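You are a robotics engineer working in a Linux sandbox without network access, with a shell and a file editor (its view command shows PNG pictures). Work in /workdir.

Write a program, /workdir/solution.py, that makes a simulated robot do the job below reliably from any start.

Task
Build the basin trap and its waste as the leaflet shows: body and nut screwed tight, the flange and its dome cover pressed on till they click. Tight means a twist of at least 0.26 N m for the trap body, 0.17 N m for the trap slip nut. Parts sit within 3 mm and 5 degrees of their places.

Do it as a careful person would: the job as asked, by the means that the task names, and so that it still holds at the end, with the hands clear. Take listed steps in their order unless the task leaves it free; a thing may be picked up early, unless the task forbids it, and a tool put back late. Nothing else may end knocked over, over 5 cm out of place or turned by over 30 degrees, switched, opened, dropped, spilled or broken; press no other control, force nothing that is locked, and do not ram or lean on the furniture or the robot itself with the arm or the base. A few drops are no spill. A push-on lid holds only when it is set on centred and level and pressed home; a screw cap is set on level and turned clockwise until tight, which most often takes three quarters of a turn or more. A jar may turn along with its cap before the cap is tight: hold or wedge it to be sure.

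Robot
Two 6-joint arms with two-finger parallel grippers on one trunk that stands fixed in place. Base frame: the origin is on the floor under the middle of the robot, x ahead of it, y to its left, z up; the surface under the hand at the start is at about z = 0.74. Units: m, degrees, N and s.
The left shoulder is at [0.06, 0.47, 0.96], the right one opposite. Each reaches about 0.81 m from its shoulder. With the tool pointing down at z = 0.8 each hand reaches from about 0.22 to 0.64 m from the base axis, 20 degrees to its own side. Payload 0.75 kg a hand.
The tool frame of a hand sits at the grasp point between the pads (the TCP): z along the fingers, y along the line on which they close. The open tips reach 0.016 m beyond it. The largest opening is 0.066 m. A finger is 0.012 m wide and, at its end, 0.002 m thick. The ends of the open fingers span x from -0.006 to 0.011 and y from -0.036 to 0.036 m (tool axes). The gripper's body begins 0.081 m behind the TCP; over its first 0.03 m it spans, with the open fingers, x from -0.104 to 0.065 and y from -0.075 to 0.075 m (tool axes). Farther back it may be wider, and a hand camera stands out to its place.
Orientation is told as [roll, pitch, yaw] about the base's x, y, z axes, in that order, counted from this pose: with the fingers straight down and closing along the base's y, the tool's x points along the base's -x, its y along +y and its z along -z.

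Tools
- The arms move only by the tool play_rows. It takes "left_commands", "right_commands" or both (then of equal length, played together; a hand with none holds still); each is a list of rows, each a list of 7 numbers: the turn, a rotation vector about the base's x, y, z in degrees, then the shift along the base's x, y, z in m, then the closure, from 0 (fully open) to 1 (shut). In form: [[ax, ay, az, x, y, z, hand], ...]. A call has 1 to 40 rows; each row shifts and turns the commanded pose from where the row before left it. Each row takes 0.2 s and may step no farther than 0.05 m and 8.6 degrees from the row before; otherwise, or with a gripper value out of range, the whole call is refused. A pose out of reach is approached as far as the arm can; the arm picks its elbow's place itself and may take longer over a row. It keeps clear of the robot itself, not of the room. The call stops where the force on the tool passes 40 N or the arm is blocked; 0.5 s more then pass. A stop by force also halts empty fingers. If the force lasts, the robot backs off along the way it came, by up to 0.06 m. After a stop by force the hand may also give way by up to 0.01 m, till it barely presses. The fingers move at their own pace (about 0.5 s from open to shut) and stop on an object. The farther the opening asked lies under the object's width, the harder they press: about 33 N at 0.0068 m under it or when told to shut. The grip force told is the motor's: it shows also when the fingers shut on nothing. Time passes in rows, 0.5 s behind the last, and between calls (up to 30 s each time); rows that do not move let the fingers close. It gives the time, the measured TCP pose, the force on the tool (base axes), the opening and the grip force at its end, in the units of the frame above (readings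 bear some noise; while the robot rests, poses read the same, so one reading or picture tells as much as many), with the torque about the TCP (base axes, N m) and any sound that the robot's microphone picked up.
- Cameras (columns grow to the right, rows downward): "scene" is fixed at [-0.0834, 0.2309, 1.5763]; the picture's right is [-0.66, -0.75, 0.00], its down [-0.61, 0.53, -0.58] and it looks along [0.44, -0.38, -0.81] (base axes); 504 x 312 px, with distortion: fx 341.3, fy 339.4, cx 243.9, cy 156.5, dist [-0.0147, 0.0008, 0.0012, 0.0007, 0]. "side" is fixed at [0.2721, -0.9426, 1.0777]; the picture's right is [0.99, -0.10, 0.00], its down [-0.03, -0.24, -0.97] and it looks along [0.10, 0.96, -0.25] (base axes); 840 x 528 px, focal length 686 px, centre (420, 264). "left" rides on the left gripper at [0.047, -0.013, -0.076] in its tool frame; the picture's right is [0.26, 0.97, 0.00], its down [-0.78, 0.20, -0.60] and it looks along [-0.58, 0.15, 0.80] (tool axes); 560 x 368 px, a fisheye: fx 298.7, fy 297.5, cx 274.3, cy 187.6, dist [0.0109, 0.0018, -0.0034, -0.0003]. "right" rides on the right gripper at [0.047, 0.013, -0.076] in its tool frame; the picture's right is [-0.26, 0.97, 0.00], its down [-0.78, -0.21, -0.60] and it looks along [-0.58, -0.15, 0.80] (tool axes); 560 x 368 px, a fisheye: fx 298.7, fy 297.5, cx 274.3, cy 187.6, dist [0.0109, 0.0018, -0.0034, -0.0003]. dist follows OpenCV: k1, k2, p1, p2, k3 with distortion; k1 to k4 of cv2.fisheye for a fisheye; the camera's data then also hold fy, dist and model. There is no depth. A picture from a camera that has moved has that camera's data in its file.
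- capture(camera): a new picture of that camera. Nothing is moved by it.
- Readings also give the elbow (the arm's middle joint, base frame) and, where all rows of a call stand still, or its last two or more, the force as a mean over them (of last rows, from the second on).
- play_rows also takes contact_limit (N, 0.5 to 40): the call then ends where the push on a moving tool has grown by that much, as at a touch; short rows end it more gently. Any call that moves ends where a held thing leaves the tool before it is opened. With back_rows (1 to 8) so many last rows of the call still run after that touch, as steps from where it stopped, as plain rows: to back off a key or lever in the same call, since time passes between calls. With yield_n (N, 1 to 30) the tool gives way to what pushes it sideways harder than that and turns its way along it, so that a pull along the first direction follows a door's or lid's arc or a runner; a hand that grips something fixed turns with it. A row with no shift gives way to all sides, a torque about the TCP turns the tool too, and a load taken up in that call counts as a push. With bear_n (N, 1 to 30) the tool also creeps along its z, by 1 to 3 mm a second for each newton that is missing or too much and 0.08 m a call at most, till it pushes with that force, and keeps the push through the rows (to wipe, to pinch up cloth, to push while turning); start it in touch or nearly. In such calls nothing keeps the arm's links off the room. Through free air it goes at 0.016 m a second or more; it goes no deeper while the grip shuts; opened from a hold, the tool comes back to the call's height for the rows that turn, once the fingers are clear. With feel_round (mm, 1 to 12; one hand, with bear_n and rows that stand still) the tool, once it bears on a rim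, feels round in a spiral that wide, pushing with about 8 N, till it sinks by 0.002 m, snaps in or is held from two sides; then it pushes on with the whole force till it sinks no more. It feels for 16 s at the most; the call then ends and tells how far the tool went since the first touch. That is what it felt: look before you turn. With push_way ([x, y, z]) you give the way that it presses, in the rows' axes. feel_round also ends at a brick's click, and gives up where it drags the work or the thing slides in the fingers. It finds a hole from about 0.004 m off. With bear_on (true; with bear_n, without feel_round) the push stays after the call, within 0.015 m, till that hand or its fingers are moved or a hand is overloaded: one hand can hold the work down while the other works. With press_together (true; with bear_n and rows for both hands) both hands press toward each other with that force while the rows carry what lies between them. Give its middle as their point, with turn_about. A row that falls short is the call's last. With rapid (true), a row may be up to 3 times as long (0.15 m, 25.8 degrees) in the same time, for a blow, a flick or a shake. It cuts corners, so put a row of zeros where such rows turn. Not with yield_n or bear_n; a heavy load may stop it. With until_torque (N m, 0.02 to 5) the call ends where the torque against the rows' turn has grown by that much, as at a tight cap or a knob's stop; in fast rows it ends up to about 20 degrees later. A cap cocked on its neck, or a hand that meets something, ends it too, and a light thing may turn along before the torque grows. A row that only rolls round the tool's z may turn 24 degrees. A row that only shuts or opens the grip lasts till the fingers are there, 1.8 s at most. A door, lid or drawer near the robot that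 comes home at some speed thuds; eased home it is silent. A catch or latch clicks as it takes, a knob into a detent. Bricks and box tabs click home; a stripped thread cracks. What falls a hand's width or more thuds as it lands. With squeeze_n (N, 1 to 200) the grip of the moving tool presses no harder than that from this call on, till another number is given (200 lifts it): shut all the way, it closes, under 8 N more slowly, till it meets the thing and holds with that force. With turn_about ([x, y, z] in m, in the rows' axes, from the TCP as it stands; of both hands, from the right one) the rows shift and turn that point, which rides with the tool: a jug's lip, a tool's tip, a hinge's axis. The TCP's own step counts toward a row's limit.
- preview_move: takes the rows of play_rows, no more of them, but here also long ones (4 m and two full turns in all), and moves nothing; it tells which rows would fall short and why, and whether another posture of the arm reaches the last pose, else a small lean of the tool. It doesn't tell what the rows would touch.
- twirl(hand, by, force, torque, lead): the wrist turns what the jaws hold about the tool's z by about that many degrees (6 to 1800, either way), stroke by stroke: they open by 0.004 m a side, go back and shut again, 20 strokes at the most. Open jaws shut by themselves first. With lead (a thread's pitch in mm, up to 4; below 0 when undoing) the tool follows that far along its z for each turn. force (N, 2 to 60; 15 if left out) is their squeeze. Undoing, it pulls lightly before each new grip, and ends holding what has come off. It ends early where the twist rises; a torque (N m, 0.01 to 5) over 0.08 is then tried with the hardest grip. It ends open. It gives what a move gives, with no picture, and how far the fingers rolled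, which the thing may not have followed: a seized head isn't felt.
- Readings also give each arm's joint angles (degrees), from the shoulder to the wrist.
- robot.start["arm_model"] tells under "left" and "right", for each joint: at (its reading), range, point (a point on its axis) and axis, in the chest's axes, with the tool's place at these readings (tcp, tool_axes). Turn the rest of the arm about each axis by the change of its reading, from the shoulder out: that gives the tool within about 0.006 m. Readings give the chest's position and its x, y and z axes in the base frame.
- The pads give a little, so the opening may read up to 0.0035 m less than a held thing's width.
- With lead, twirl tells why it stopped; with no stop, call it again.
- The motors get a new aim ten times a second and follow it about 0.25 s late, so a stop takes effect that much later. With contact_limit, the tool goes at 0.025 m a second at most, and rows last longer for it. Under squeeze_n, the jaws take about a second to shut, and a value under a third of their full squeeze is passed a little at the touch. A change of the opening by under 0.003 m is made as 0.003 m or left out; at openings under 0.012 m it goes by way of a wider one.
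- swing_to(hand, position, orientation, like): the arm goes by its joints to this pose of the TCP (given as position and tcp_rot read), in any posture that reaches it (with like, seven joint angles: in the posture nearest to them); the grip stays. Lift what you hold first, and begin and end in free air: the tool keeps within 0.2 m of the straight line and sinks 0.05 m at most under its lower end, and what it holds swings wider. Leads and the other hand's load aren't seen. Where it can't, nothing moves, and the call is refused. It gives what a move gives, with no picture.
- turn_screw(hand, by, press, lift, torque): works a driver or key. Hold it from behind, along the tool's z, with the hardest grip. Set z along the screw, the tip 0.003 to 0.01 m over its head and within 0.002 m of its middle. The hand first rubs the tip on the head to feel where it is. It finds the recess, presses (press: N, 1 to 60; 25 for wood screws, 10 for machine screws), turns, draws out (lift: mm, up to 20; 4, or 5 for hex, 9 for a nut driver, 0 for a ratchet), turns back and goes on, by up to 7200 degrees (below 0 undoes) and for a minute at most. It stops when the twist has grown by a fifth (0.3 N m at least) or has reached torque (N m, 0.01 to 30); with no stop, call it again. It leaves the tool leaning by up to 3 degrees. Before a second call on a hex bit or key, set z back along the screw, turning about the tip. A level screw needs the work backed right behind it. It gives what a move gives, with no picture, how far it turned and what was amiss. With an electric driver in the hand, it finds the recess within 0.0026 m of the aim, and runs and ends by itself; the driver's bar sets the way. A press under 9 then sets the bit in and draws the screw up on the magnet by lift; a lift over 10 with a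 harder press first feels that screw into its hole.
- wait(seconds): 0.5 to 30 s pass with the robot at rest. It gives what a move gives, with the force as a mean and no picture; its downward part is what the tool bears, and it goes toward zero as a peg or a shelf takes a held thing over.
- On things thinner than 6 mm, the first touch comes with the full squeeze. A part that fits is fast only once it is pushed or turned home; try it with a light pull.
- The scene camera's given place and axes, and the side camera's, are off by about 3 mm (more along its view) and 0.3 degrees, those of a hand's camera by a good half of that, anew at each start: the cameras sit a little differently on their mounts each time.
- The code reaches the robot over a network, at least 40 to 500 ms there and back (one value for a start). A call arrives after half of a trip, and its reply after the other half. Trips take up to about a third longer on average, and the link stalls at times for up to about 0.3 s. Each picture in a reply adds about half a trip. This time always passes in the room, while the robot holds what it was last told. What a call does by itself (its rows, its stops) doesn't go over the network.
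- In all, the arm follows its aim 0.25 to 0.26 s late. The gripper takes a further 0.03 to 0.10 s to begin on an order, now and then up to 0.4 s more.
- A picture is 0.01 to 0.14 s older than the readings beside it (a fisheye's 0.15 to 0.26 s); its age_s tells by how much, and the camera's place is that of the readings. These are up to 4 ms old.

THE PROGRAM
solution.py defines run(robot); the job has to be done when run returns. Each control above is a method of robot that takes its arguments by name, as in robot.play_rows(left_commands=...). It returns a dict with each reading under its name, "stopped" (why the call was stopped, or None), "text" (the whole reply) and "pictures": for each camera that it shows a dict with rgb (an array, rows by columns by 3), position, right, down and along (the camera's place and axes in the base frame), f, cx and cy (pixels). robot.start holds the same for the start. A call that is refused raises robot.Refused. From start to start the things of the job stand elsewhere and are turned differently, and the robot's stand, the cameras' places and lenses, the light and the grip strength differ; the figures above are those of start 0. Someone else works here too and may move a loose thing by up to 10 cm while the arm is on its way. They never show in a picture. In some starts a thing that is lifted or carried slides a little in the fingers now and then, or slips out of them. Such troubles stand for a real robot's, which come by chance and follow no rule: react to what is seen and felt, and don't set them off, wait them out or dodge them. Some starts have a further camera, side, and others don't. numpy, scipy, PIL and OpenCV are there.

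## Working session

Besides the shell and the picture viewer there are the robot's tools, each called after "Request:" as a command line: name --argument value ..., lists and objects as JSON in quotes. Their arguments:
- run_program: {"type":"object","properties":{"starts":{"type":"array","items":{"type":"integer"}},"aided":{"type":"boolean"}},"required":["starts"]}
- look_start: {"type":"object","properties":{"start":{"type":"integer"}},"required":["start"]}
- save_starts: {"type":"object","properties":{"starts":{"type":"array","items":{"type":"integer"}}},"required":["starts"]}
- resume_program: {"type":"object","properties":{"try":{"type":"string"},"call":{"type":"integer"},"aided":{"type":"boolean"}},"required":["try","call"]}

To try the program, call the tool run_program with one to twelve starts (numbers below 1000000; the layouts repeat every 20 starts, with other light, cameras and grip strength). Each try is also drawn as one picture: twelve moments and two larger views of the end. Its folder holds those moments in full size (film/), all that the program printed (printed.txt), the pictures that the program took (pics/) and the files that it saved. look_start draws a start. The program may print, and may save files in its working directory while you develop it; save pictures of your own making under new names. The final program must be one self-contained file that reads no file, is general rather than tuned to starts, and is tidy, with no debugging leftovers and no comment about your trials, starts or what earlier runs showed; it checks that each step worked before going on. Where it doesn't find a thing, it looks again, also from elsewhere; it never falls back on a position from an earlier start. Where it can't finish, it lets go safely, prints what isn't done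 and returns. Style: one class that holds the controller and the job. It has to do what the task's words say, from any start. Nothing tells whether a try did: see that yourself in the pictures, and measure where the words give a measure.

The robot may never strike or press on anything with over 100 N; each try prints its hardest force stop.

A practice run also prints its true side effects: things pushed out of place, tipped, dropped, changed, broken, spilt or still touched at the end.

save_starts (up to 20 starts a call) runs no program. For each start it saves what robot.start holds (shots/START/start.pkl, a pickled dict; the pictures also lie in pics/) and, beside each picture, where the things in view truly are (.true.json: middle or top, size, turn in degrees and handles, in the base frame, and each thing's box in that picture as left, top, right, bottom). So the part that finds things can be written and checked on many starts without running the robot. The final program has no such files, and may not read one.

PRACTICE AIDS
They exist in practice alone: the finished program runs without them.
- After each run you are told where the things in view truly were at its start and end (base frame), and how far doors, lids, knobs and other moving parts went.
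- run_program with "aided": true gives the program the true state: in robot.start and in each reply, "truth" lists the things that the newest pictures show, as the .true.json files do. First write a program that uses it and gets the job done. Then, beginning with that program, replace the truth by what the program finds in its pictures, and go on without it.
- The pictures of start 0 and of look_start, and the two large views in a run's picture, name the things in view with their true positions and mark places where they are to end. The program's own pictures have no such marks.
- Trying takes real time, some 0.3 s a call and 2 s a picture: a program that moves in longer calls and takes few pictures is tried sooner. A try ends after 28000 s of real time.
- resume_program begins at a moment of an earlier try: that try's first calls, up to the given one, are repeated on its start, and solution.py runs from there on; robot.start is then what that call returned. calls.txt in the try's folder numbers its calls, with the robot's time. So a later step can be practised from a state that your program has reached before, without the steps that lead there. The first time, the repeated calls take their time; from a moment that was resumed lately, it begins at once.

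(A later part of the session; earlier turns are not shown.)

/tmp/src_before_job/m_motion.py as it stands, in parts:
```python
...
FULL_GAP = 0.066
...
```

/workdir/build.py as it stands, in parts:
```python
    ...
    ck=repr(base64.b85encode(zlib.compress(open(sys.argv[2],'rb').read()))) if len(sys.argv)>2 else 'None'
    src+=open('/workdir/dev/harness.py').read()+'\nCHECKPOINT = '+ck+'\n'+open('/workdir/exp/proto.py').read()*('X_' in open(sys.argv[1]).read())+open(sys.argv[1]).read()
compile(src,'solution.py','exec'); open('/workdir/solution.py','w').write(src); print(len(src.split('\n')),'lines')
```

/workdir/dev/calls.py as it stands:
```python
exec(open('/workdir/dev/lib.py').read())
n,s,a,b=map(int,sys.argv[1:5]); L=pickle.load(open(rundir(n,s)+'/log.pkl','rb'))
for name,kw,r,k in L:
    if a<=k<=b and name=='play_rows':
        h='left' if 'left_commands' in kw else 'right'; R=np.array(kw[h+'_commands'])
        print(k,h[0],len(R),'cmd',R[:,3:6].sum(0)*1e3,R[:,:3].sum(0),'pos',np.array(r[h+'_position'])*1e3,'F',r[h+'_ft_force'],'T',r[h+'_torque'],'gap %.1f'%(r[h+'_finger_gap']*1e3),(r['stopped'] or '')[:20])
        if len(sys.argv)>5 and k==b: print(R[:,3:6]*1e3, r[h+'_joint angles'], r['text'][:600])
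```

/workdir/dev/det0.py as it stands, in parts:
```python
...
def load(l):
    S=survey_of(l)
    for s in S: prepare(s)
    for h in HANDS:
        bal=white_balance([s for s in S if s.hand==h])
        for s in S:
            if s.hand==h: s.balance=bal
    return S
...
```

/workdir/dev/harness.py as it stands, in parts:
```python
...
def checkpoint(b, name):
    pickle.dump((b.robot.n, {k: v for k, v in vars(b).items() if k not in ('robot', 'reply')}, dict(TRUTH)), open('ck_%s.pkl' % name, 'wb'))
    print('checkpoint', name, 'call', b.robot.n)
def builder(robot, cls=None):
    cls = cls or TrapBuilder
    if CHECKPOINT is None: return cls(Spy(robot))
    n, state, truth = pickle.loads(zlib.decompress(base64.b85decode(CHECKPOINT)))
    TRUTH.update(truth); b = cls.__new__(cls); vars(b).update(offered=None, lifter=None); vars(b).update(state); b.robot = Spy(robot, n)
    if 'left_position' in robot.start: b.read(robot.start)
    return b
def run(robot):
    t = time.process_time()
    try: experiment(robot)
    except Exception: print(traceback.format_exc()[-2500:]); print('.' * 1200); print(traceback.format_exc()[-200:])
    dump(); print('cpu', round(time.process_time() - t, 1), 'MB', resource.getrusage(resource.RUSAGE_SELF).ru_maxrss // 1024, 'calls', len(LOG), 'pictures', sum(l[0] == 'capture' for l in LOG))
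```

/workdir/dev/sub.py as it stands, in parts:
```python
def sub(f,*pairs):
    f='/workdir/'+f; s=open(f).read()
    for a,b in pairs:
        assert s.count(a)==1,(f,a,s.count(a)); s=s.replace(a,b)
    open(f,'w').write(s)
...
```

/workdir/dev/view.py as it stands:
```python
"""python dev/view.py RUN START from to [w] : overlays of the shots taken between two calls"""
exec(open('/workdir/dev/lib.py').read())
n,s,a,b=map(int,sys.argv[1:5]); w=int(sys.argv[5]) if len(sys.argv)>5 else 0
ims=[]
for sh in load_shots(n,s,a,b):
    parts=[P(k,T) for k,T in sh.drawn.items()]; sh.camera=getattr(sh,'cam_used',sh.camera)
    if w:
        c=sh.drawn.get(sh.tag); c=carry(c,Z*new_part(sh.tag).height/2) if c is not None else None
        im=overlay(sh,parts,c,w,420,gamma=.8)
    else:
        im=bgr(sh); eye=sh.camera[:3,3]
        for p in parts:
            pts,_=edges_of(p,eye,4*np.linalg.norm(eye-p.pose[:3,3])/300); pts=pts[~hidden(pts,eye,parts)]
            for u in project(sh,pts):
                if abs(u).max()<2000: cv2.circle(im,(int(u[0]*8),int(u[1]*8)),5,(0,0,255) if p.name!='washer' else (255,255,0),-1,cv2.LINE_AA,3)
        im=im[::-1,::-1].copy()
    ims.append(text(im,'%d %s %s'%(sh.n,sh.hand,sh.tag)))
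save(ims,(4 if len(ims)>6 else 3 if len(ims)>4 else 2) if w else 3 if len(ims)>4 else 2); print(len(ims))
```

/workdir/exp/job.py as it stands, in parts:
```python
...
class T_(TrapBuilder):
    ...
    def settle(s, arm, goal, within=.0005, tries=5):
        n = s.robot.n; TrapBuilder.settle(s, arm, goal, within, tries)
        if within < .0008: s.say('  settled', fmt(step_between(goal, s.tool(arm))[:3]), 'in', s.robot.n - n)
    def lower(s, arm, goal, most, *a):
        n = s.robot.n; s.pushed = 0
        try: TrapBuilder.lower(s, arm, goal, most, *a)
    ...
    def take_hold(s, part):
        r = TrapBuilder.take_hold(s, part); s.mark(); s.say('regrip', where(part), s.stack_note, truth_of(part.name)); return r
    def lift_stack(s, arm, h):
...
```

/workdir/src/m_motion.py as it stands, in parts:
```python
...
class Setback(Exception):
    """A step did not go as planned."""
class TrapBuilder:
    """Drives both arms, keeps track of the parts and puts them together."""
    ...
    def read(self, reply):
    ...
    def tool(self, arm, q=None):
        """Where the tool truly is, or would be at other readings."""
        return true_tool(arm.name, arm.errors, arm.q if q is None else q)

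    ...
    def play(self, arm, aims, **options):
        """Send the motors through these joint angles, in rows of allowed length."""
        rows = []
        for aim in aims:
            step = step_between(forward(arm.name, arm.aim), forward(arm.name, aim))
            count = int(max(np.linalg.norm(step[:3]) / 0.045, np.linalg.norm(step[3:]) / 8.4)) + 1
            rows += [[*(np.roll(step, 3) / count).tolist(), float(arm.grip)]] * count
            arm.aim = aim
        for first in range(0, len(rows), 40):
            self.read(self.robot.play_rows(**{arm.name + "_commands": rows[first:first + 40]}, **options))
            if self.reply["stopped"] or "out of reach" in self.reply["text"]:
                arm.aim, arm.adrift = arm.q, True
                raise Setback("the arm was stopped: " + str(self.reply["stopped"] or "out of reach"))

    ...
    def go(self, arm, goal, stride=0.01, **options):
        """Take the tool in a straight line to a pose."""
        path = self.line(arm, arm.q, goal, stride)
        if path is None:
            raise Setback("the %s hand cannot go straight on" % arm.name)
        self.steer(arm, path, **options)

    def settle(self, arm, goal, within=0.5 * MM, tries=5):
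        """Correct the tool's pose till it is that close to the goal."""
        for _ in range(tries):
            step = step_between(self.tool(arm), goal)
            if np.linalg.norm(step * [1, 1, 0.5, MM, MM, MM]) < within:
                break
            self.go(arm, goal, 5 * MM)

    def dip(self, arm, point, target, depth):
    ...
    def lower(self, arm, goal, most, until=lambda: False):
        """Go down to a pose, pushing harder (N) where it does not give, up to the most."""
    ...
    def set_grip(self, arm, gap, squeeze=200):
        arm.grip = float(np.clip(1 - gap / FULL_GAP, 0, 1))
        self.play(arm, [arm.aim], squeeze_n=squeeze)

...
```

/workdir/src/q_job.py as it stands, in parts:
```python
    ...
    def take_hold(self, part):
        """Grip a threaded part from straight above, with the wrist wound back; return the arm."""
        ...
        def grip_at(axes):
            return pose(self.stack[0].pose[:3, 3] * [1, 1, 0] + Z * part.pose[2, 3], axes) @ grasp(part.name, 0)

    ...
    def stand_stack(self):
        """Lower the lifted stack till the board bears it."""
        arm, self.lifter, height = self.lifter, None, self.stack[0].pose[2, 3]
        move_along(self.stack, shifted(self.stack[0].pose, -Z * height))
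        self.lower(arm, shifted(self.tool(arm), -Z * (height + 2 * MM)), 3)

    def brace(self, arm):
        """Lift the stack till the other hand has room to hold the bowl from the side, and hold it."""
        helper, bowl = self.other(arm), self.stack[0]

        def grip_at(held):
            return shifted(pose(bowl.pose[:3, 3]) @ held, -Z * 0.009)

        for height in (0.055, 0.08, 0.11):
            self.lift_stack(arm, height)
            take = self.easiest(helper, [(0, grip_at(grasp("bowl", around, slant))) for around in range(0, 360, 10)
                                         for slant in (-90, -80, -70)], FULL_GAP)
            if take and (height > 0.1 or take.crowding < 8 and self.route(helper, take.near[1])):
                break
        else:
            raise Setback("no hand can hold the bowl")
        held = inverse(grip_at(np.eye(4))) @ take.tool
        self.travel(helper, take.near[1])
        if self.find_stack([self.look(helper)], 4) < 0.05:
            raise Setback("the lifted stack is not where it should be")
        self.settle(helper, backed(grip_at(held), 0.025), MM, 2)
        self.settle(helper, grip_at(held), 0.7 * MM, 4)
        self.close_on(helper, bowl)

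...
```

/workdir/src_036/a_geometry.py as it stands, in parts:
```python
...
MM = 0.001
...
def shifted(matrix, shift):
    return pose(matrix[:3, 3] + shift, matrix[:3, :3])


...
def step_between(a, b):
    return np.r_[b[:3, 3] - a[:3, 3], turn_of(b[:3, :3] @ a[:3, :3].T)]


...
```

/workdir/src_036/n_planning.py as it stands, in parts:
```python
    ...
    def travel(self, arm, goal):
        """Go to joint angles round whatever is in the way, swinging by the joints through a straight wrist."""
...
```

Request:
resume_program --try "036_start45" --call 304 --aided true

```text
start 45: the program ran to its end; ended at 1496 s after 332 calls; force stops 1, the hardest at 41 N; side effects: none; picture: runs/037_start45/film.png
truly, at the start (base frame, m): trap bowl middle [0.337, 0.111, 0.773], turned -30.0 degrees; large trap seal middle [0.32, 0.211, 0.757], turned -91.0 degrees; trap inlet pipe middle [0.542, 0.125, 0.8], turned 81.0 degrees; trap cone washer middle [0.387, 0.311, 0.758], turned -91.0 degrees; trap slip ring middle [0.307, 0.312, 0.756], turned -91.0 degrees; hair catcher basket middle [0.458, 0.16, 0.767], turned 24.0 degrees; trap body middle [0.485, -0.065, 0.789], turned -91.0 degrees; trap slip nut middle [0.388, -0.009, 0.76], turned 89.0 degrees; basin waste flange middle [0.416, -0.221, 0.764], turned 44.0 degrees; waste dome cover middle [0.405, -0.111, 0.755], turned 176.0 degrees; teal work board middle [0.393, 0.085, 0.753], turned -91.0 degrees
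truly, at the end (base frame, m): trap bowl middle [0.32, -0.017, 0.777], turned -46.0 degrees; large trap seal middle [0.31, -0.026, 0.777], turned -45.0 degrees; trap inlet pipe middle [0.542, 0.125, 0.8], turned 81.0 degrees; trap cone washer middle [0.387, 0.311, 0.758], turned -91.0 degrees; trap slip ring middle [0.307, 0.312, 0.756], turned -91.0 degrees; hair catcher basket middle [0.458, 0.16, 0.767], turned 24.0 degrees; trap body middle [0.271, -0.047, 0.775], turned 135.0 degrees; trap slip nut middle [0.392, -0.005, 0.76], turned 88.0 degrees; basin waste flange middle [0.416, -0.221, 0.764], turned 44.0 degrees; waste dome cover middle [0.405, -0.111, 0.755], turned 176.0 degrees; basin trap leaflet middle [0.694, 0.023, 0.873], turned -90.0 degrees; teal work board middle [0.393, 0.086, 0.753], turned -91.0 degrees; heated towel rail switch middle [0.945, 0.096, 0.91], slid to 0.0 (shut 0.0, open 0.013)
truly, parts that move: heated towel rail switch slides from 0 (shut) to 13 (open) mm: 0 at the start, 0 to 0 on the way, 0 at the end
 49.0]) cpu 1.2
[636 1495s] refit body at [183.7, -58.7, -3.3] tilt 9.3 moved [-3.6, 3.0, 0.0] (0.021, False)  | true mid [-120.0, -135.0, 27.0] tilt 90 z [-8.0, 61.0]
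[636 1495s] SETBACK the body is not where it was ['carry_on', 'build_in', 'build_in', 'mount', 'fetch', 'restage', 'pick']
Setback: the body is not where it was
Traceback (most recent call last):
  File "solution.py", line 2004, in run
    try: experiment(robot)
         ~~~~~~~~~~^^^^^^^
  File "solution.py", line 2244, in experiment
    b = builder(robot, T_); b.resumed = CHECKPOINT is not None and not getattr(b, 'from_work', 0); b.build(); b.say('finished', b.done)
                                                                                                   ~~~~~~~^^
  File "solution.py", line 1938, in build
    return self.work()
           ~~~~~~~~~^^
  File "solution.py", line 2236, in work
    if s.setbacks > MAX_SETBACKS: raise RuntimeError('too many setbacks')
                                  ^^^^^^^^^^^^^^^^^^^^^^^^^^^^^^^^^^^^^^^
RuntimeError: too many setbacks

................................................................................................................................................................................................................................................................................................................................................................................................................................................................................................................................................................................................................................................................................................................................................................................................................................................................................................................................................................................................................................................................................................................................................................................................................................................
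 line 2236, in work
    if s.setbacks > MAX_SETBACKS: raise RuntimeError('too many setbacks')
                                  ^^^^^^^^^^^^^^^^^^^^^^^^^^^^^^^^^^^^^^^
RuntimeError: too many setbacks

cpu 69.8 MB 374 calls 333 pictures 59
```

```bash
cd /workdir && grep -vE "sight|dipped|settled|stock (washer|ring|pipe|basket|flange|dome|nut)|^  File|^    |^\.\.\." runs/037_start45/printed.txt | cut -c1-900 | head -60
```

```text
checkpoint 06_body call 304
[304 754s] === STEP body
[305 761s] plan body 24 places -> None cpu 0.0
[305 761s] plan body 120 places -> ('right', 'slant 10', 'lean 10', 'cost 2', [43.0, 51.0, 53.0, 4.0, 68.0, 3.0]) cpu 1.3
[308 769s] refit body at [95.1, -135.8, -0.0] tilt 0.0 moved [0.1, 0.3, 0.0] (0.198, True)  | true mid [95.0, -148.0, 41.0] tilt 0 z [0.0, 82.0]
[311 774s] refit body at [95.1, -135.7, 0.0] tilt 0.0 moved [-0.0, 0.0, 0.1] (0.249, True)  | true mid [95.0, -148.0, 41.0] tilt 0 z [0.0, 82.0]
[318 786s] closed gap 39.0
[320 788s] hold body change [-0.4, 0.1, -0.1] [ 0.5 -0.  -0.2] agree 0.26 gap 39.0
[321 795s] brought to [-112.0, -216.0, 0.0] q [ 55.  14. 114.   5.  43.  -0.]
[322 795s] hold body change [-0.0, -0.0, -0.1] [ 0.1 -0.   0.1] agree 0.27 gap 39.0
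[328 807s]   lowered: left [1.5, 1.8, 1.5] in 5 push 3.0 F [0.8, -0.2, 4.3]
[333 812s] refit body at [-109.7, -214.2, -0.0] tilt 0.0 moved [0.1, -0.2, -0.3] (0.263, True)  | true mid [-106.0, -226.0, 41.0] tilt 0 z [0.0, 82.0]
[334 818s] plan body 24 places -> ('right', 'slant 0', 'lean 0', 'cost 2', [56.0, 22.0, 105.0, 4.0, 54.0, 1.0]) cpu 0.1
[337 823s] refit body at [-109.9, -214.3, -0.0] tilt 0.0 moved [-0.2, -0.1, 0.0] (0.217, True)  | true mid [-106.0, -226.0, 41.0] tilt 0 z [0.0, 82.0]
[340 828s] refit body at [-109.9, -214.3, -0.1] tilt 0.0 moved [0.1, -0.0, -0.1] (0.228, True)  | true mid [-106.0, -226.0, 41.0] tilt 0 z [0.0, 82.0]
[345 837s] closed gap 39.0
[347 838s] hold body change [-0.0, 0.2, 0.1] [0.4 0.1 0.1] agree 0.22 gap 39.0
[348 845s] brought to [-107.9, -82.6, 48.5] q [  63.   38.   64.    3.   80. -156.]
[352 852s] hold body change [-0.1, 0.2, -0.3] [-0.3 -0.2  0. ] agree 0.23 gap 39.0
[356 857s] hold body change [0.1, -0.1, 0.0] [0.1 0.1 0.1] agree 0.22 gap 39.0
[366 875s]   lowered: left [0.5, 0.4, 0.9] in 4 push 9.0 F [1.5, 0.7, 8.4]
[368 875s] hold body change [-1.8, 0.3, -0.1] [-0.4 -1.4 -0.1] agree 0.23 gap 38.9
[376 901s] stroke right q5 -157..158 18:-0.01/0.2/z135.1 18:0.02/0.4/z134.9 18:0.04/0.0/z134.7 18:-0.01/0.1/z134.4 18:0.01/0.1/z133.9 18:0.08/0.2/z133.7 18:0.02/0.3/z133.2
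[389 932s] closed gap 39.1
[389 932s] regrip body at [-106.7, -84.8, 45.2] tilt 1.2 stack moved [1.5, 0.1] agree 0.09  | true mid [-118.0, -79.0, 88.0] tilt 0 z [47.0, 129.0]
[396 950s] stroke left q5 155..-159 18:0.01/0.3/z130.0 18:0.00/0.0/z129.6 18:-0.01/0.2/z129.3 18:0.00/0.3/z128.9 18:0.05/0.2/z128.8 18:0.05/0.0/z128.2 18:0.04/0.3/z127.8
[409 976s] closed gap 40.2
[409 976s] regrip body at [-106.5, -87.8, 44.2] tilt 0.4 stack moved [1.2, -2.2] agree 0.13  | true mid [-118.0, -88.0, 85.0] tilt 1 z [44.0, 127.0]
[416 995s] stroke left q5 155..-160 18:-0.01/0.3/z129.8 18:0.06/0.4/z129.3 18:-0.03/0.1/z128.7 18:0.02/0.3/z128.2 18:0.04/0.1/z127.8 18:0.04/0.2/z127.2 18:0.01/0.4/z126.8
[427 1016s] closed gap 39.0
[427 1016s] regrip body at [-106.3, -86.2, 41.9] tilt 0.3 stack moved [-0.0, 2.2] agree 0.22  | true mid [-115.0, -96.0, 83.0] tilt 1 z [41.0, 124.0]
[428 1019s] lifted bowl at [-105.7, -84.5, 51.7] tilt 0.0 gap 39.0
[437 1038s] closed gap 52.4
[437 1038s] braced right [  39.   54.   85.   89.   83. -137.] lean 80 stack moved [0.1, -2.4] agree 0.13  | true mid [-113.0, -74.0, 78.0] tilt 7 z [50.0, 106.0] F [-2.7, 3.5, -2.1] [2.9, -4.1, -0.2]
[506 1118s] tighten left 153:0.12/1.0 150:0.10/0.7 147:0.11/1.1 144:0.12/1.0 141:0.09/0.8 138:0.15/1.1 135:0.10/0.9 132:0.15/1.3 129:0.15/0.9 126:0.12/1.1 123:0.14/1.0 120:0.12/1.4 117:0.11/0.8 114:0.08/1.1 111:0.08/0.8 108:0.08/1.0 105:0.08/0.8 102:0.08/0.7 99:0.02/0.7 96:0.07/0.6 93:0.06/0.7 90:0.05/0.6 87:0.04/0.7 84:0.04/0.8 81:0.02/0.8 77:0.08/0.5 75:0.01/0.7 72:0.05/0.8 69:0.03/0.6 65:0.02/0.5 62:0.04/0.4 59:0.02/0.4 56:0.04/0.4 54:0.04/0.7 50:-0.01/0.5 47:-0.02/0.3 45:0.04/0.8 41:0.05/0.5 39:0.06/0.8 36:0.02/0.8 33:0.07/0.7 30:0.07/0.6 27:0.06/0.8 24:0.10/0.7 21:0.13/0.7 18:0.10/0.6 15:0.11/0.9 12:0.14/0.6 9:0.10/1.0 6:0.11/0.7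 3:0.15/0.9 -0:0.13/0.7 -3:0.13/0.8 -6:0.13/0.6 -9:0.16/0.7 -12:0.16/1.0 -15:0.13/0.8 -18:0.13/1.0 -21:0.16/0.7 -24:0.25/1.5 -27:0.35/1.4 -31:0.08/0.4 -33:0.12/0.8 -36:0.18/0.8 -39:0.17/1.2 -43:-0.04/0.1 -46:0.07/0.4 -49:0.10/0.4
[506 1118s] SETBACK the arm was stopped: stopped in row 2 (right hand): the held thing left the tool; the commanded pose is now the measured one ['work', 'carry_on', 'build_in', 'build_in', 'screw', 'tighten', 'tighten']
Setback: the arm was stopped: stopped in row 2 (right hand): the held thing left the tool; the commanded pose is now the measured one
checkpoint work4 call 506
[515 1138s]   lowered: left [0.7, 3.6, 45.9] in 4 push 3.0 F [2.4, -3.9, -1.4]
[521 1150s] swing left [ 11. -15.  89.  -1.  91.   1.] [ 10. -15.  90.   0.  90.   0.] off [-0.6 -0.3  1.1  0.8 -0.4 -0.7]
[543 1214s] doubts [] found 10
[543 1214s] stock bowl at [-124.4, -6.5, 0.0] tilt 0.0  | true mid [-120.0, 11.0, 29.0] tilt 90 z [-7.0, 64.0]
[543 1214s] stock seal at [-124.4, -6.5, 36.0] tilt 0.0  | true mid [-115.0, 23.0, 29.0] tilt 90 z [-10.0, 67.0]
[543 1214s] stock body at [-115.0, 24.3, 29.6] tilt 91.0  | true mid [-89.0, 59.0, 27.0] tilt 90 z [-8.0, 61.0]
checkpoint 07_body call 543
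[543 1214s] === STEP body
[544 1229s] plan body 24 places -> None cpu 0.0
[544 1229s] plan body 120 places -> ('left', 'slant 40', 'lean 51', 'cost 10', [23.0, 33.0, 121.0, 71.0, 56.0, -138.0]) cpu 1.6
[547 1237s] refit body at [-114.7, 25.7, 30.1] tilt 91.1 moved [0.2, 1.4, 0.5] (0.135, True)  | true mid [-89.0, 59.0, 27.0] tilt 90 z [-8.0, 61.0]
[549 1240s] refit body at [-114.8, 25.7, 29.6] tilt 90.8 moved [-0.0, -0.0, -0.5] (0.167, True)  | true mid [-89.0, 59.0, 27.0] tilt 90 z [-8.0, 61.0]
[556 1252s] closed gap 40.1
[558 1254s] hold body change [-0.4, 0.2, 0.2] [ 0.  -0.1  0.2] agree 0.15 gap 40.1
[559 1262s] brought to [-112.0, -156.0, 0.0] q [54. 48. 63. 44. 69. 84.]
[560 1262s] hold body change [1.7, -3.1, 0.9] [-0.1  0.9  3.4] agree 0.08 gap 40.4
[563 1269s]   lowered: left [-1.2, -0.4, -0.1] in 1 push 0.0 F [-5.1, 2.1, 2.2]
[568 1274s] refit body at [-110.0, -152.2, 0.0] tilt 0.0 moved [3.7, 3.4, 1.7] (0.036, False)  | true mid [-120.0, -135.0, 27.0] tilt 90 z [-8.0, 61.0]
[568 1274s] SETBACK the body did not stay where it was put ['carry_on', 'build_in', 'build_in', 'mount', 'fetch', 'restage', 'set_down']
Setback: the body did not stay where it was put
checkpoint work5 call 568
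[596 1349s] SETBACK the stack is not to be seen ['work', 'work', 'take_stock', 'take_stock', 'find_stack_anywhere']
```

View /workdir/runs/037_start45/film.png

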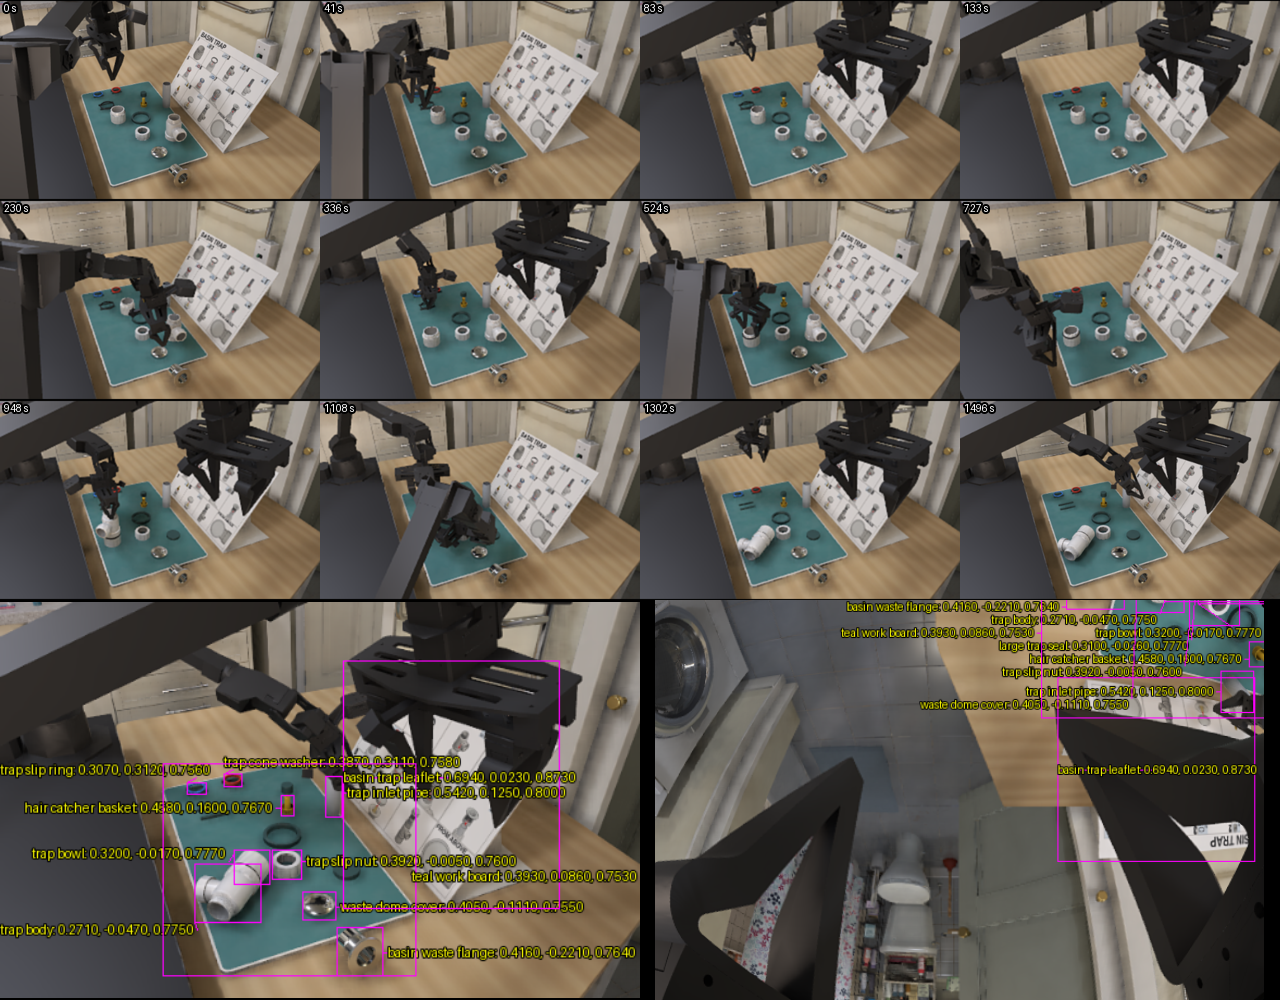

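```bash
cd /workdir && python dev/calls.py 37 45 427 440 | cut -c1-200; grep -E "^\[4[23][0-9] " runs/037_start45/printed.txt | cut -c1-200; python dev/view.py 37 45 416 440
```

```text
427 l 3 cmd [0. 0. 0.] [0. 0. 0.] pos [285.5   2.5 876.1] F [1.7, -3.2, -0.9] T [0.11, -0.01, -0.04] gap 39.0 
428 l 10 cmd [-1.03  2.3  54.28] [ 0.12  0.11 -0.19] pos [285.1   3.4 927.6] F [0.6, -2.4, -1.8] T [0.07, 0.06, -0.01] gap 39.0 
429 r 27 cmd [ -50.28  390.47 -303.37] [90.7  13.9  90.02] pos [322.7 -27.1 837.5] F [-0.2, 0.5, -0.8] T [-0.09, -0.06, -0.02] gap 52.9 
431 r 5 cmd [0.64 1.35 3.14] [ 0.76  0.19 -0.33] pos [323.2 -25.8 839.9] F [0.7, 0.1, -1.2] T [-0.04, -0.06, -0.01] gap 52.9 
432 r 9 cmd [-14.95  19.83  -3.48] [ 0.04  0.14 -0.05] pos [314.8 -10.6 839. ] F [3.9, -5.5, -0.1] T [0.27, -0.15, 0.15] gap 52.3 
433 r 6 cmd [-2.34  1.7  -0.98] [-0.08 -0.03  0.25] pos [313.7  -8.5 838.8] F [2.0, -2.4, 1.5] T [0.16, -0.22, -0.15] gap 52.3 
434 r 6 cmd [-1.45  0.85 -0.6 ] [-0.17  0.22  0.15] pos [313.2  -7.4 838.8] F [2.9, -5.8, 1.0] T [0.2, -0.36, -0.17] gap 52.3 
435 r 6 cmd [-1.11  0.25 -0.67] [-0.18  0.18  0.11] pos [312.7  -7.4 838.6] F [3.3, -3.8, 1.3] T [0.22, -0.32, -0.07] gap 52.3 
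436 r 1 cmd [0. 0. 0.] [0. 0. 0.] pos [312.4  -7.3 838.7] F [2.0, -3.8, 0.5] T [0.2, -0.32, -0.12] gap 52.4 
437 r 3 cmd [0. 0. 0.] [0. 0. 0.] pos [312.3  -7.2 838.7] F [2.9, -4.1, -0.2] T [0.19, -0.32, -0.14] gap 52.4 
438 l 2 cmd [0. 0. 0.] [-0.02 -0.13 -3.  ] pos [282.    4.6 928.5] F [-3.2, 4.2, -3.6] T [0.14, 0.58, 0.12] gap 39.0 
439 l 2 cmd [0. 0. 0.] [-0.02 -0.13 -3.  ] pos [281.7   4.5 928.5] F [-3.9, 4.4, -3.1] T [0.15, 0.6, 0.1] gap 39.0 
440 l 2 cmd [ 0. -0.  0.] [-0.02 -0.13 -3.  ] pos [281.5   4.4 928.6] F [-1.5, 2.5, -0.8] T [0.14, 0.57, 0.11] gap 39.0 
[425 1013s]   settled [0.1, 0.5, -0.4] in 2
[427 1016s] closed gap 39.0
[427 1016s] regrip body at [-106.3, -86.2, 41.9] tilt 0.3 stack moved [-0.0, 2.2] agree 0.22  | true mid [-115.0, -96.0, 83.0] tilt 1 z [41.0, 124.0]
[428 1019s] lifted bowl at [-105.7, -84.5, 51.7] tilt 0.0 gap 39.0
[435 1036s]   settled [3.9, -0.9, 2.2] in 4
[437 1038s] closed gap 52.4
[437 1038s] braced right [  39.   54.   85.   89.   83. -137.] lean 80 stack moved [0.1, -2.4] agree 0.13  | true mid [-113.0, -74.0, 78.0] tilt 7 z [50.0, 106.0] F [-2.7, 3.5, -2.1] [2.9, -4.1, -0.2]
2
```

View /workdir/v/a.png

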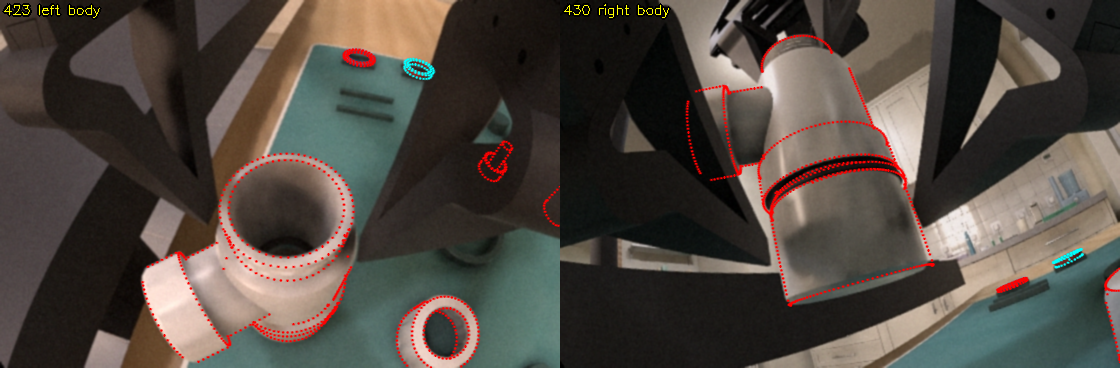

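```bash
cd /workdir && python dev/calls.py 37 45 503 520 | cut -c1-200; python - <<'E'
import pickle
L=pickle.load(open('/workdir/runs/037_start45/log.pkl','rb'))
for name,kw,r,k in L:
    if 504<=k<=510 and name=='play_rows': print(k,r['left_position'],r['right_position'],r['right_finger_gap'],r['left_joint angles'])
    if k==506: print(r['text'])
E
```

```text
503 l 2 cmd [0. 0. 0.] [-0.02 -0.13 -3.  ] pos [275.1   2.7 930.4] F [-8.5, 8.5, -3.0] T [0.21, 0.57, -0.04] gap 39.1 
504 l 2 cmd [0. 0. 0.] [-0.02 -0.13 -3.  ] pos [275.1   2.3 930.5] F [-5.4, 0.8, 1.6] T [0.48, 0.69, 0.07] gap 39.1 
505 l 2 cmd [0. 0. 0.] [-0.02 -0.13 -3.  ] pos [274.6   2.  930.6] F [-5.9, 5.9, 0.1] T [0.28, 0.76, 0.1] gap 39.3 
506 l 2 cmd [0. 0. 0.] [-0.02 -0.13 -3.  ] pos [275.    2.3 930.8] F [-1.2, 3.4, -1.7] T [0.01, -0.09, 0.02] gap 39.7 stopped in row 2 (ri
507 r 2 cmd [ 4.86 -1.11  1.13] [-0.28  0.12 -0.57] pos [316.7  -9.4 837.7] F [-1.6, -1.2, -1.4] T [0.07, 0.04, 0.03] gap 0.0 
508 r 1 cmd [0. 0. 0.] [0. 0. 0.] pos [316.9  -9.4 837.8] F [-1.5, -1.1, -0.7] T [0.06, 0.0, 0.12] gap 8.0 
509 r 6 cmd [ 26.58 -33.31   6.44] [-0.3   0.06 -0.21] pos [344.5 -42.4 842. ] F [1.5, -0.3, -1.3] T [0.05, -0.01, -0.01] gap 8.0 
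510 r 1 cmd [0. 0. 0.] [0. 0. 0.] pos [344.3 -42.6 841.9] F [1.2, 0.9, -1.6] T [0.0, -0.01, -0.05] gap 66.0 
511 r 27 cmd [  36.49 -374.23  299.43] [-89.67 -13.37 -88.97] pos [ 385.3 -412.5 1150.3] F [-1.7, -0.9, -2.6] T [0.03, -0.09, 0.01] gap 66.0 
512 l 7 cmd [ 0.42  2.08 15.47] [-1.89 -0.45  0.1 ] pos [274.6   5.1 926.7] F [1.1, -1.2, -4.2] T [-0.13, -0.08, 0.0] gap 39.7 
513 l 8 cmd [ 0.1  -0.16 -5.38] [-0.   -0.    0.02] pos [274.8   4.5 924.1] F [3.6, -6.9, -1.7] T [0.09, 0.02, 0.0] gap 39.7 
514 l 9 cmd [ 0.09 -0.14 -4.57] [-0.   -0.    0.02] pos [275.8   3.7 922.1] F [4.7, -8.2, -1.7] T [-0.07, 0.05, -0.03] gap 39.7 
515 l 7 cmd [-0.25  0.71 -1.79] [ 0.44  0.19 -0.01] pos [275.6   6.2 922.3] F [2.4, -3.9, -1.4] T [0.12, 0.0, 0.01] gap 39.7 
516 l 2 cmd [0.9  3.06 6.69] [-0.57 -0.02  0.17] pos [276.7   7.7 927.3] F [4.2, -8.6, -0.8] T [0.12, 0.02, -0.01] gap 39.7 
517 l 1 cmd [0. 0. 0.] [0. 0. 0.] pos [276.8   7.8 927.5] F [1.6, -4.8, -2.4] T [-0.08, -0.09, 0.01] gap 48.7 
518 l 6 cmd [ 1.62  3.25 44.79] [-0.59 -0.07 -0.09] pos [279.    9.1 982.4] F [3.0, -4.9, 1.2] T [0.09, 0.03, -0.03] gap 48.7 
519 l 1 cmd [0. 0. 0.] [0. 0. 0.] pos [278.7   9.1 982.5] F [-0.6, 0.1, -1.3] T [-0.07, -0.02, -0.04] gap 65.7 
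520 l 26 cmd [ 95.1  403.4  164.76] [-12.18  -6.32 104.73] pos [ 374.1  411.3 1157.9] F [1.0, -0.7, 1.4] T [0.04, 0.11, 0.02] gap 65.7 
504 [0.2751, 0.0023, 0.9305] [0.3143, -0.0067, 0.8394] 0.0418 [64.3, 34.8, 0.0, 63.3, 2.7, 82.7, -45.7]
505 [0.2746, 0.002, 0.9306] [0.3142, -0.0069, 0.839] 0.0402 [64.3, 34.8, 0.0, 63.2, 2.7, 82.7, -48.7]
506 [0.275, 0.0023, 0.9308] [0.3144, -0.0076, 0.838] 0.0129 [64.4, 34.8, 0.0, 63.2, 2.5, 82.7, -51.4]
time: 1117.6
left_position: [0.275, 0.0023, 0.9308]
left_tcp_rot: [-2.1, -1.5, -115.4]
left_ft_force: [-1.2, 3.4, -1.7]
left_torque: [0.01, -0.09, 0.02]
left_finger_gap: 0.0397
left_grasp_force: 28.0
left_joint angles: [64.4, 34.8, 0.0, 63.2, 2.5, 82.7, -51.4]
left_elbow: [0.155, 0.271, 1.172]
right_position: [0.3144, -0.0076, 0.838]
right_tcp_rot: [26.2, -82.7, 98.8]
right_ft_force: [0.7, -1.4, 0.1]
right_torque: [0.04, -0.03, -0.02]
right_finger_gap: 0.0129
right_grasp_force: 0.1
right_joint angles: [39.1, 54.3, 0.0, 84.6, 88.6, 82.4, -135.4]
right_elbow: [0.276, -0.294, 1.087]
left joints allow a turn about the tool's z of: [120.0, -220.0]
chest position: [-0.0001, 0.0002, 0.9601]
chest axes: [[1.0, 0.0, 0.0], [0.0, 1.0, 0.0], [0.0, 0.0, 1.0]]
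stops so far: 1, the hardest at 41 N
stopped in row 2 (right hand): the held thing left the tool; the commanded pose is now the measured one
507 [0.2748, 0.0023, 0.9307] [0.3167, -0.0094, 0.8377] 0.0 [64.4, 34.8, 0.0, 63.2, 2.6, 82.7, -51.4]
508 [0.2748, 0.0024, 0.9307] [0.3169, -0.0094, 0.8378] 0.008 [64.4, 34.8, 0.0, 63.2, 2.6, 82.7, -51.4]
509 [0.2749, 0.0024, 0.9306] [0.3445, -0.0424, 0.842] 0.008 [64.3, 34.8, 0.0, 63.2, 2.6, 82.7, -51.4]
510 [0.2749, 0.0024, 0.9305] [0.3443, -0.0426, 0.8419] 0.066 [64.3, 34.9, 0.0, 63.2, 2.6, 82.7, -51.4]
```

```bash
cd /workdir && python - <<'E'
exec(open('dev/sub.py').read())
sub('src/q_job.py',
 ('''        self.travel(helper, take.near[1])
''','''        self.set_grip(helper, FULL_GAP)
        self.travel(helper, take.near[1])
'''),
 ('''        self.settle(helper, grip_at(held), 0.7 * MM, 4)
''','''        if self.settle(helper, grip_at(held), 0.7 * MM, 4) > 2.5 * MM:
            raise Setback("the fingers would not go round the bowl")
'''),
 ('''        self.lower(arm, shifted(self.tool(arm), -Z * (height + 2 * MM)), 3)
''','''        standing = shifted(self.tool(arm), -Z * height)
        self.settle(arm, shifted(standing, Z * 0.01), MM, 3)
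        self.lower(arm, shifted(standing, -Z * 3 * MM), 9)
'''))
sub('src/m_motion.py',
 ('''        """Correct the tool's pose till it is that close to the goal."""
        for _ in range(tries):
            step = step_between(self.tool(arm), goal)
            if np.linalg.norm(step * [1, 1, 0.5, MM, MM, MM]) < within:
                break
            self.go(arm, goal, 5 * MM)
''','''        """Correct the tool's pose till it is that close to the goal; return how close it has come."""
        for tries_left in range(tries, -1, -1):
            miss = np.linalg.norm(step_between(self.tool(arm), goal) * [1, 1, 0.5, MM, MM, MM])
            if miss < within or not tries_left:
                break
            self.go(arm, goal, 5 * MM)
        return miss
'''),
 ('''                arm.aim, arm.adrift = arm.q, True
''','''                for each in self.arms:
                    if each is arm or each.name + " hand" in str(self.reply["stopped"]):
                        each.aim, each.adrift = each.q, True
'''))
sub('exp/job.py',
 ("n = s.robot.n; TrapBuilder.settle(s, arm, goal, within, tries)","n = s.robot.n; r = TrapBuilder.settle(s, arm, goal, within, tries)"),
 ("'in', s.robot.n - n)\n    def lower","'in', s.robot.n - n)\n        return r\n    def lower"),
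 ("        r = TrapBuilder.take_hold(s, part)","        checkpoint(s, 'hold%d' % s.robot.n); r = TrapBuilder.take_hold(s, part)"),
 ("b = builder(robot, T_); b.resumed","b = builder(robot, T_); b.setbacks = -1; b.resumed"))
sub('dev/harness.py',("print(traceback.format_exc()[-2500:]); print('.' * 1200); print(traceback.format_exc()[-200:])","print(traceback.format_exc()[-2500:]); print('.' * 1000); print(traceback.format_exc()[-200:])"))
E
python build.py exp/job.py runs/036_start45/ck_05_body.pkl
```

```text
2254 lines
```

Request:
resume_program --try "036_start45" --call 304 --aided true

```text
start 45: the program ran to its end; ended at 2358 s after 813 calls; force stops 0; side effects: none; picture: runs/038_start45/film.png
truly, at the start (base frame, m): trap bowl middle [0.337, 0.111, 0.773], turned -30.0 degrees; large trap seal middle [0.32, 0.211, 0.757], turned -91.0 degrees; trap inlet pipe middle [0.542, 0.125, 0.8], turned 81.0 degrees; trap cone washer middle [0.387, 0.311, 0.758], turned -91.0 degrees; trap slip ring middle [0.307, 0.312, 0.756], turned -91.0 degrees; hair catcher basket middle [0.458, 0.16, 0.767], turned 24.0 degrees; trap body middle [0.485, -0.065, 0.789], turned -91.0 degrees; trap slip nut middle [0.388, -0.009, 0.76], turned 89.0 degrees; basin waste flange middle [0.416, -0.221, 0.764], turned 44.0 degrees; waste dome cover middle [0.405, -0.111, 0.755], turned 176.0 degrees; teal work board middle [0.393, 0.085, 0.753], turned -91.0 degrees
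truly, at the end (base frame, m): trap bowl middle [0.28, 0.004, 0.773], turned -57.0 degrees; large trap seal middle [0.28, 0.005, 0.786], turned 168.0 degrees; trap inlet pipe middle [0.279, 0.004, 0.866], turned 33.0 degrees; trap cone washer middle [0.28, 0.005, 0.873], turned -147.0 degrees; trap slip ring middle [0.279, 0.004, 0.878], turned -127.0 degrees; hair catcher basket middle [0.28, 0.005, 0.944], turned 53.0 degrees; trap body middle [0.288, 0.015, 0.829], turned 53.0 degrees; trap slip nut middle [0.28, 0.004, 0.872], turned 120.0 degrees; basin waste flange middle [0.279, 0.004, 0.926], turned 164.0 degrees; waste dome cover middle [0.28, 0.005, 0.962], turned -176.0 degrees
truly, parts that move: heated towel rail switch slides from 0 (shut) to 13 (open) mm: 0 at the start, 0 to 0 on the way, 0 at the end
st 17', [44.0, 39.0, 91.0, 5.0, 42.0, -3.0]) cpu 0.5
[1059 2245s] refit dome at [16.1, -196.2, -0.0] tilt 0.0 moved [-0.3, 0.2, -0.1] (0.164, True)  | true mid [15.0, -197.0, 7.0] tilt 0 z [0.0, 15.0]
[1062 2250s] refit dome at [16.1, -196.4, -0.0] tilt 0.0 moved [-0.0, -0.2, 0.0] (0.117, True)  | true mid [15.0, -197.0, 7.0] tilt 0 z [0.0, 15.0]
[1066 2257s]   settled [0.2, 0.3, 0.6] in 3
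[1068 2260s] closed gap 50.5
[1070 2262s] hold dome change [-0.9, -0.1, -0.6] [ 0.7 -1.1 -0. ] agree 0.18 gap 50.5
[1071 2268s] brought to [-111.9, -82.6, 208.5] q [64. 28. 63.  3. 82.  9.]
[1075 2275s] hold dome change [0.2, 0.2, -0.7] [-0.2  0.1 -0. ] agree 0.23 gap 50.5
[1075 2275s] sight: off axis [-0.7, 1.4] z 233.0 tilt [ 0.4 -0.2] base tilt [ 0.1 -0.8] stack moved [0.4, -1.4] agree 0.14
[1078 2278s] hold dome change [0.1, 0.1, -0.2] [-0.1  0.3 -0. ] agree 0.23 gap 50.5
[1078 2278s] sight: off axis [0.6, -1.6] z 219.8 tilt [0.  0.4] base tilt [-0. -0.] stack moved [-0.4, 0.4] agree 0.16
[1086 2293s]   dipped in 6 off [0.5, 0.4, -5.0] F [-0.6, -0.4, 0.2]
[1090 2300s]   lowered: left [0.6, 0.2, 1.0] in 4 push 9.0 F [2.1, 3.0, 12.9]
[1092 2300s] hold dome change [0.1, 0.0, -0.1] [-0.3 -0.   0. ] agree 0.22 gap 50.5
[1092 2300s] sight: off axis [0.1, 0.2] z 209.6 tilt [-0.1 -0.2] base tilt [0. 0.] stack moved [0.5, -0.1] agree 0.14
[1099 2308s] inspect dome at [-111.8, -83.5, 209.6] tilt 0.6 (0.178, True) stack moved [-0.6, 0.2] agree 0.15  | true mid [-112.0, -83.0, 216.0] tilt 0 z [208.0, 223.0]
[1099 2308s]   proud 2.7
[1109 2339s]   dipped in 2 off [-0.0, 0.1, -0.1] F [-1.0, 1.8, 0.5]
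   [1113] SOUND ['heard: snap']
[1113 2348s]   lowered: left [-0.4, -0.6, 6.4] in 4 push 9.0 F [2.2, -4.8, 13.4]
[1117 2358s] finished ['bowl', 'seal', 'body', 'pipe', 'washer', 'ring', 'nut', 'flange', 'basket', 'dome']
........................................................................................................................................................................................................................................................................................................................................................................................................................................................................................................................................................................................................................
[1117 2358s] finished 10 setbacks 2
cpu 89.5 MB 376 calls 814 pictures 138
```

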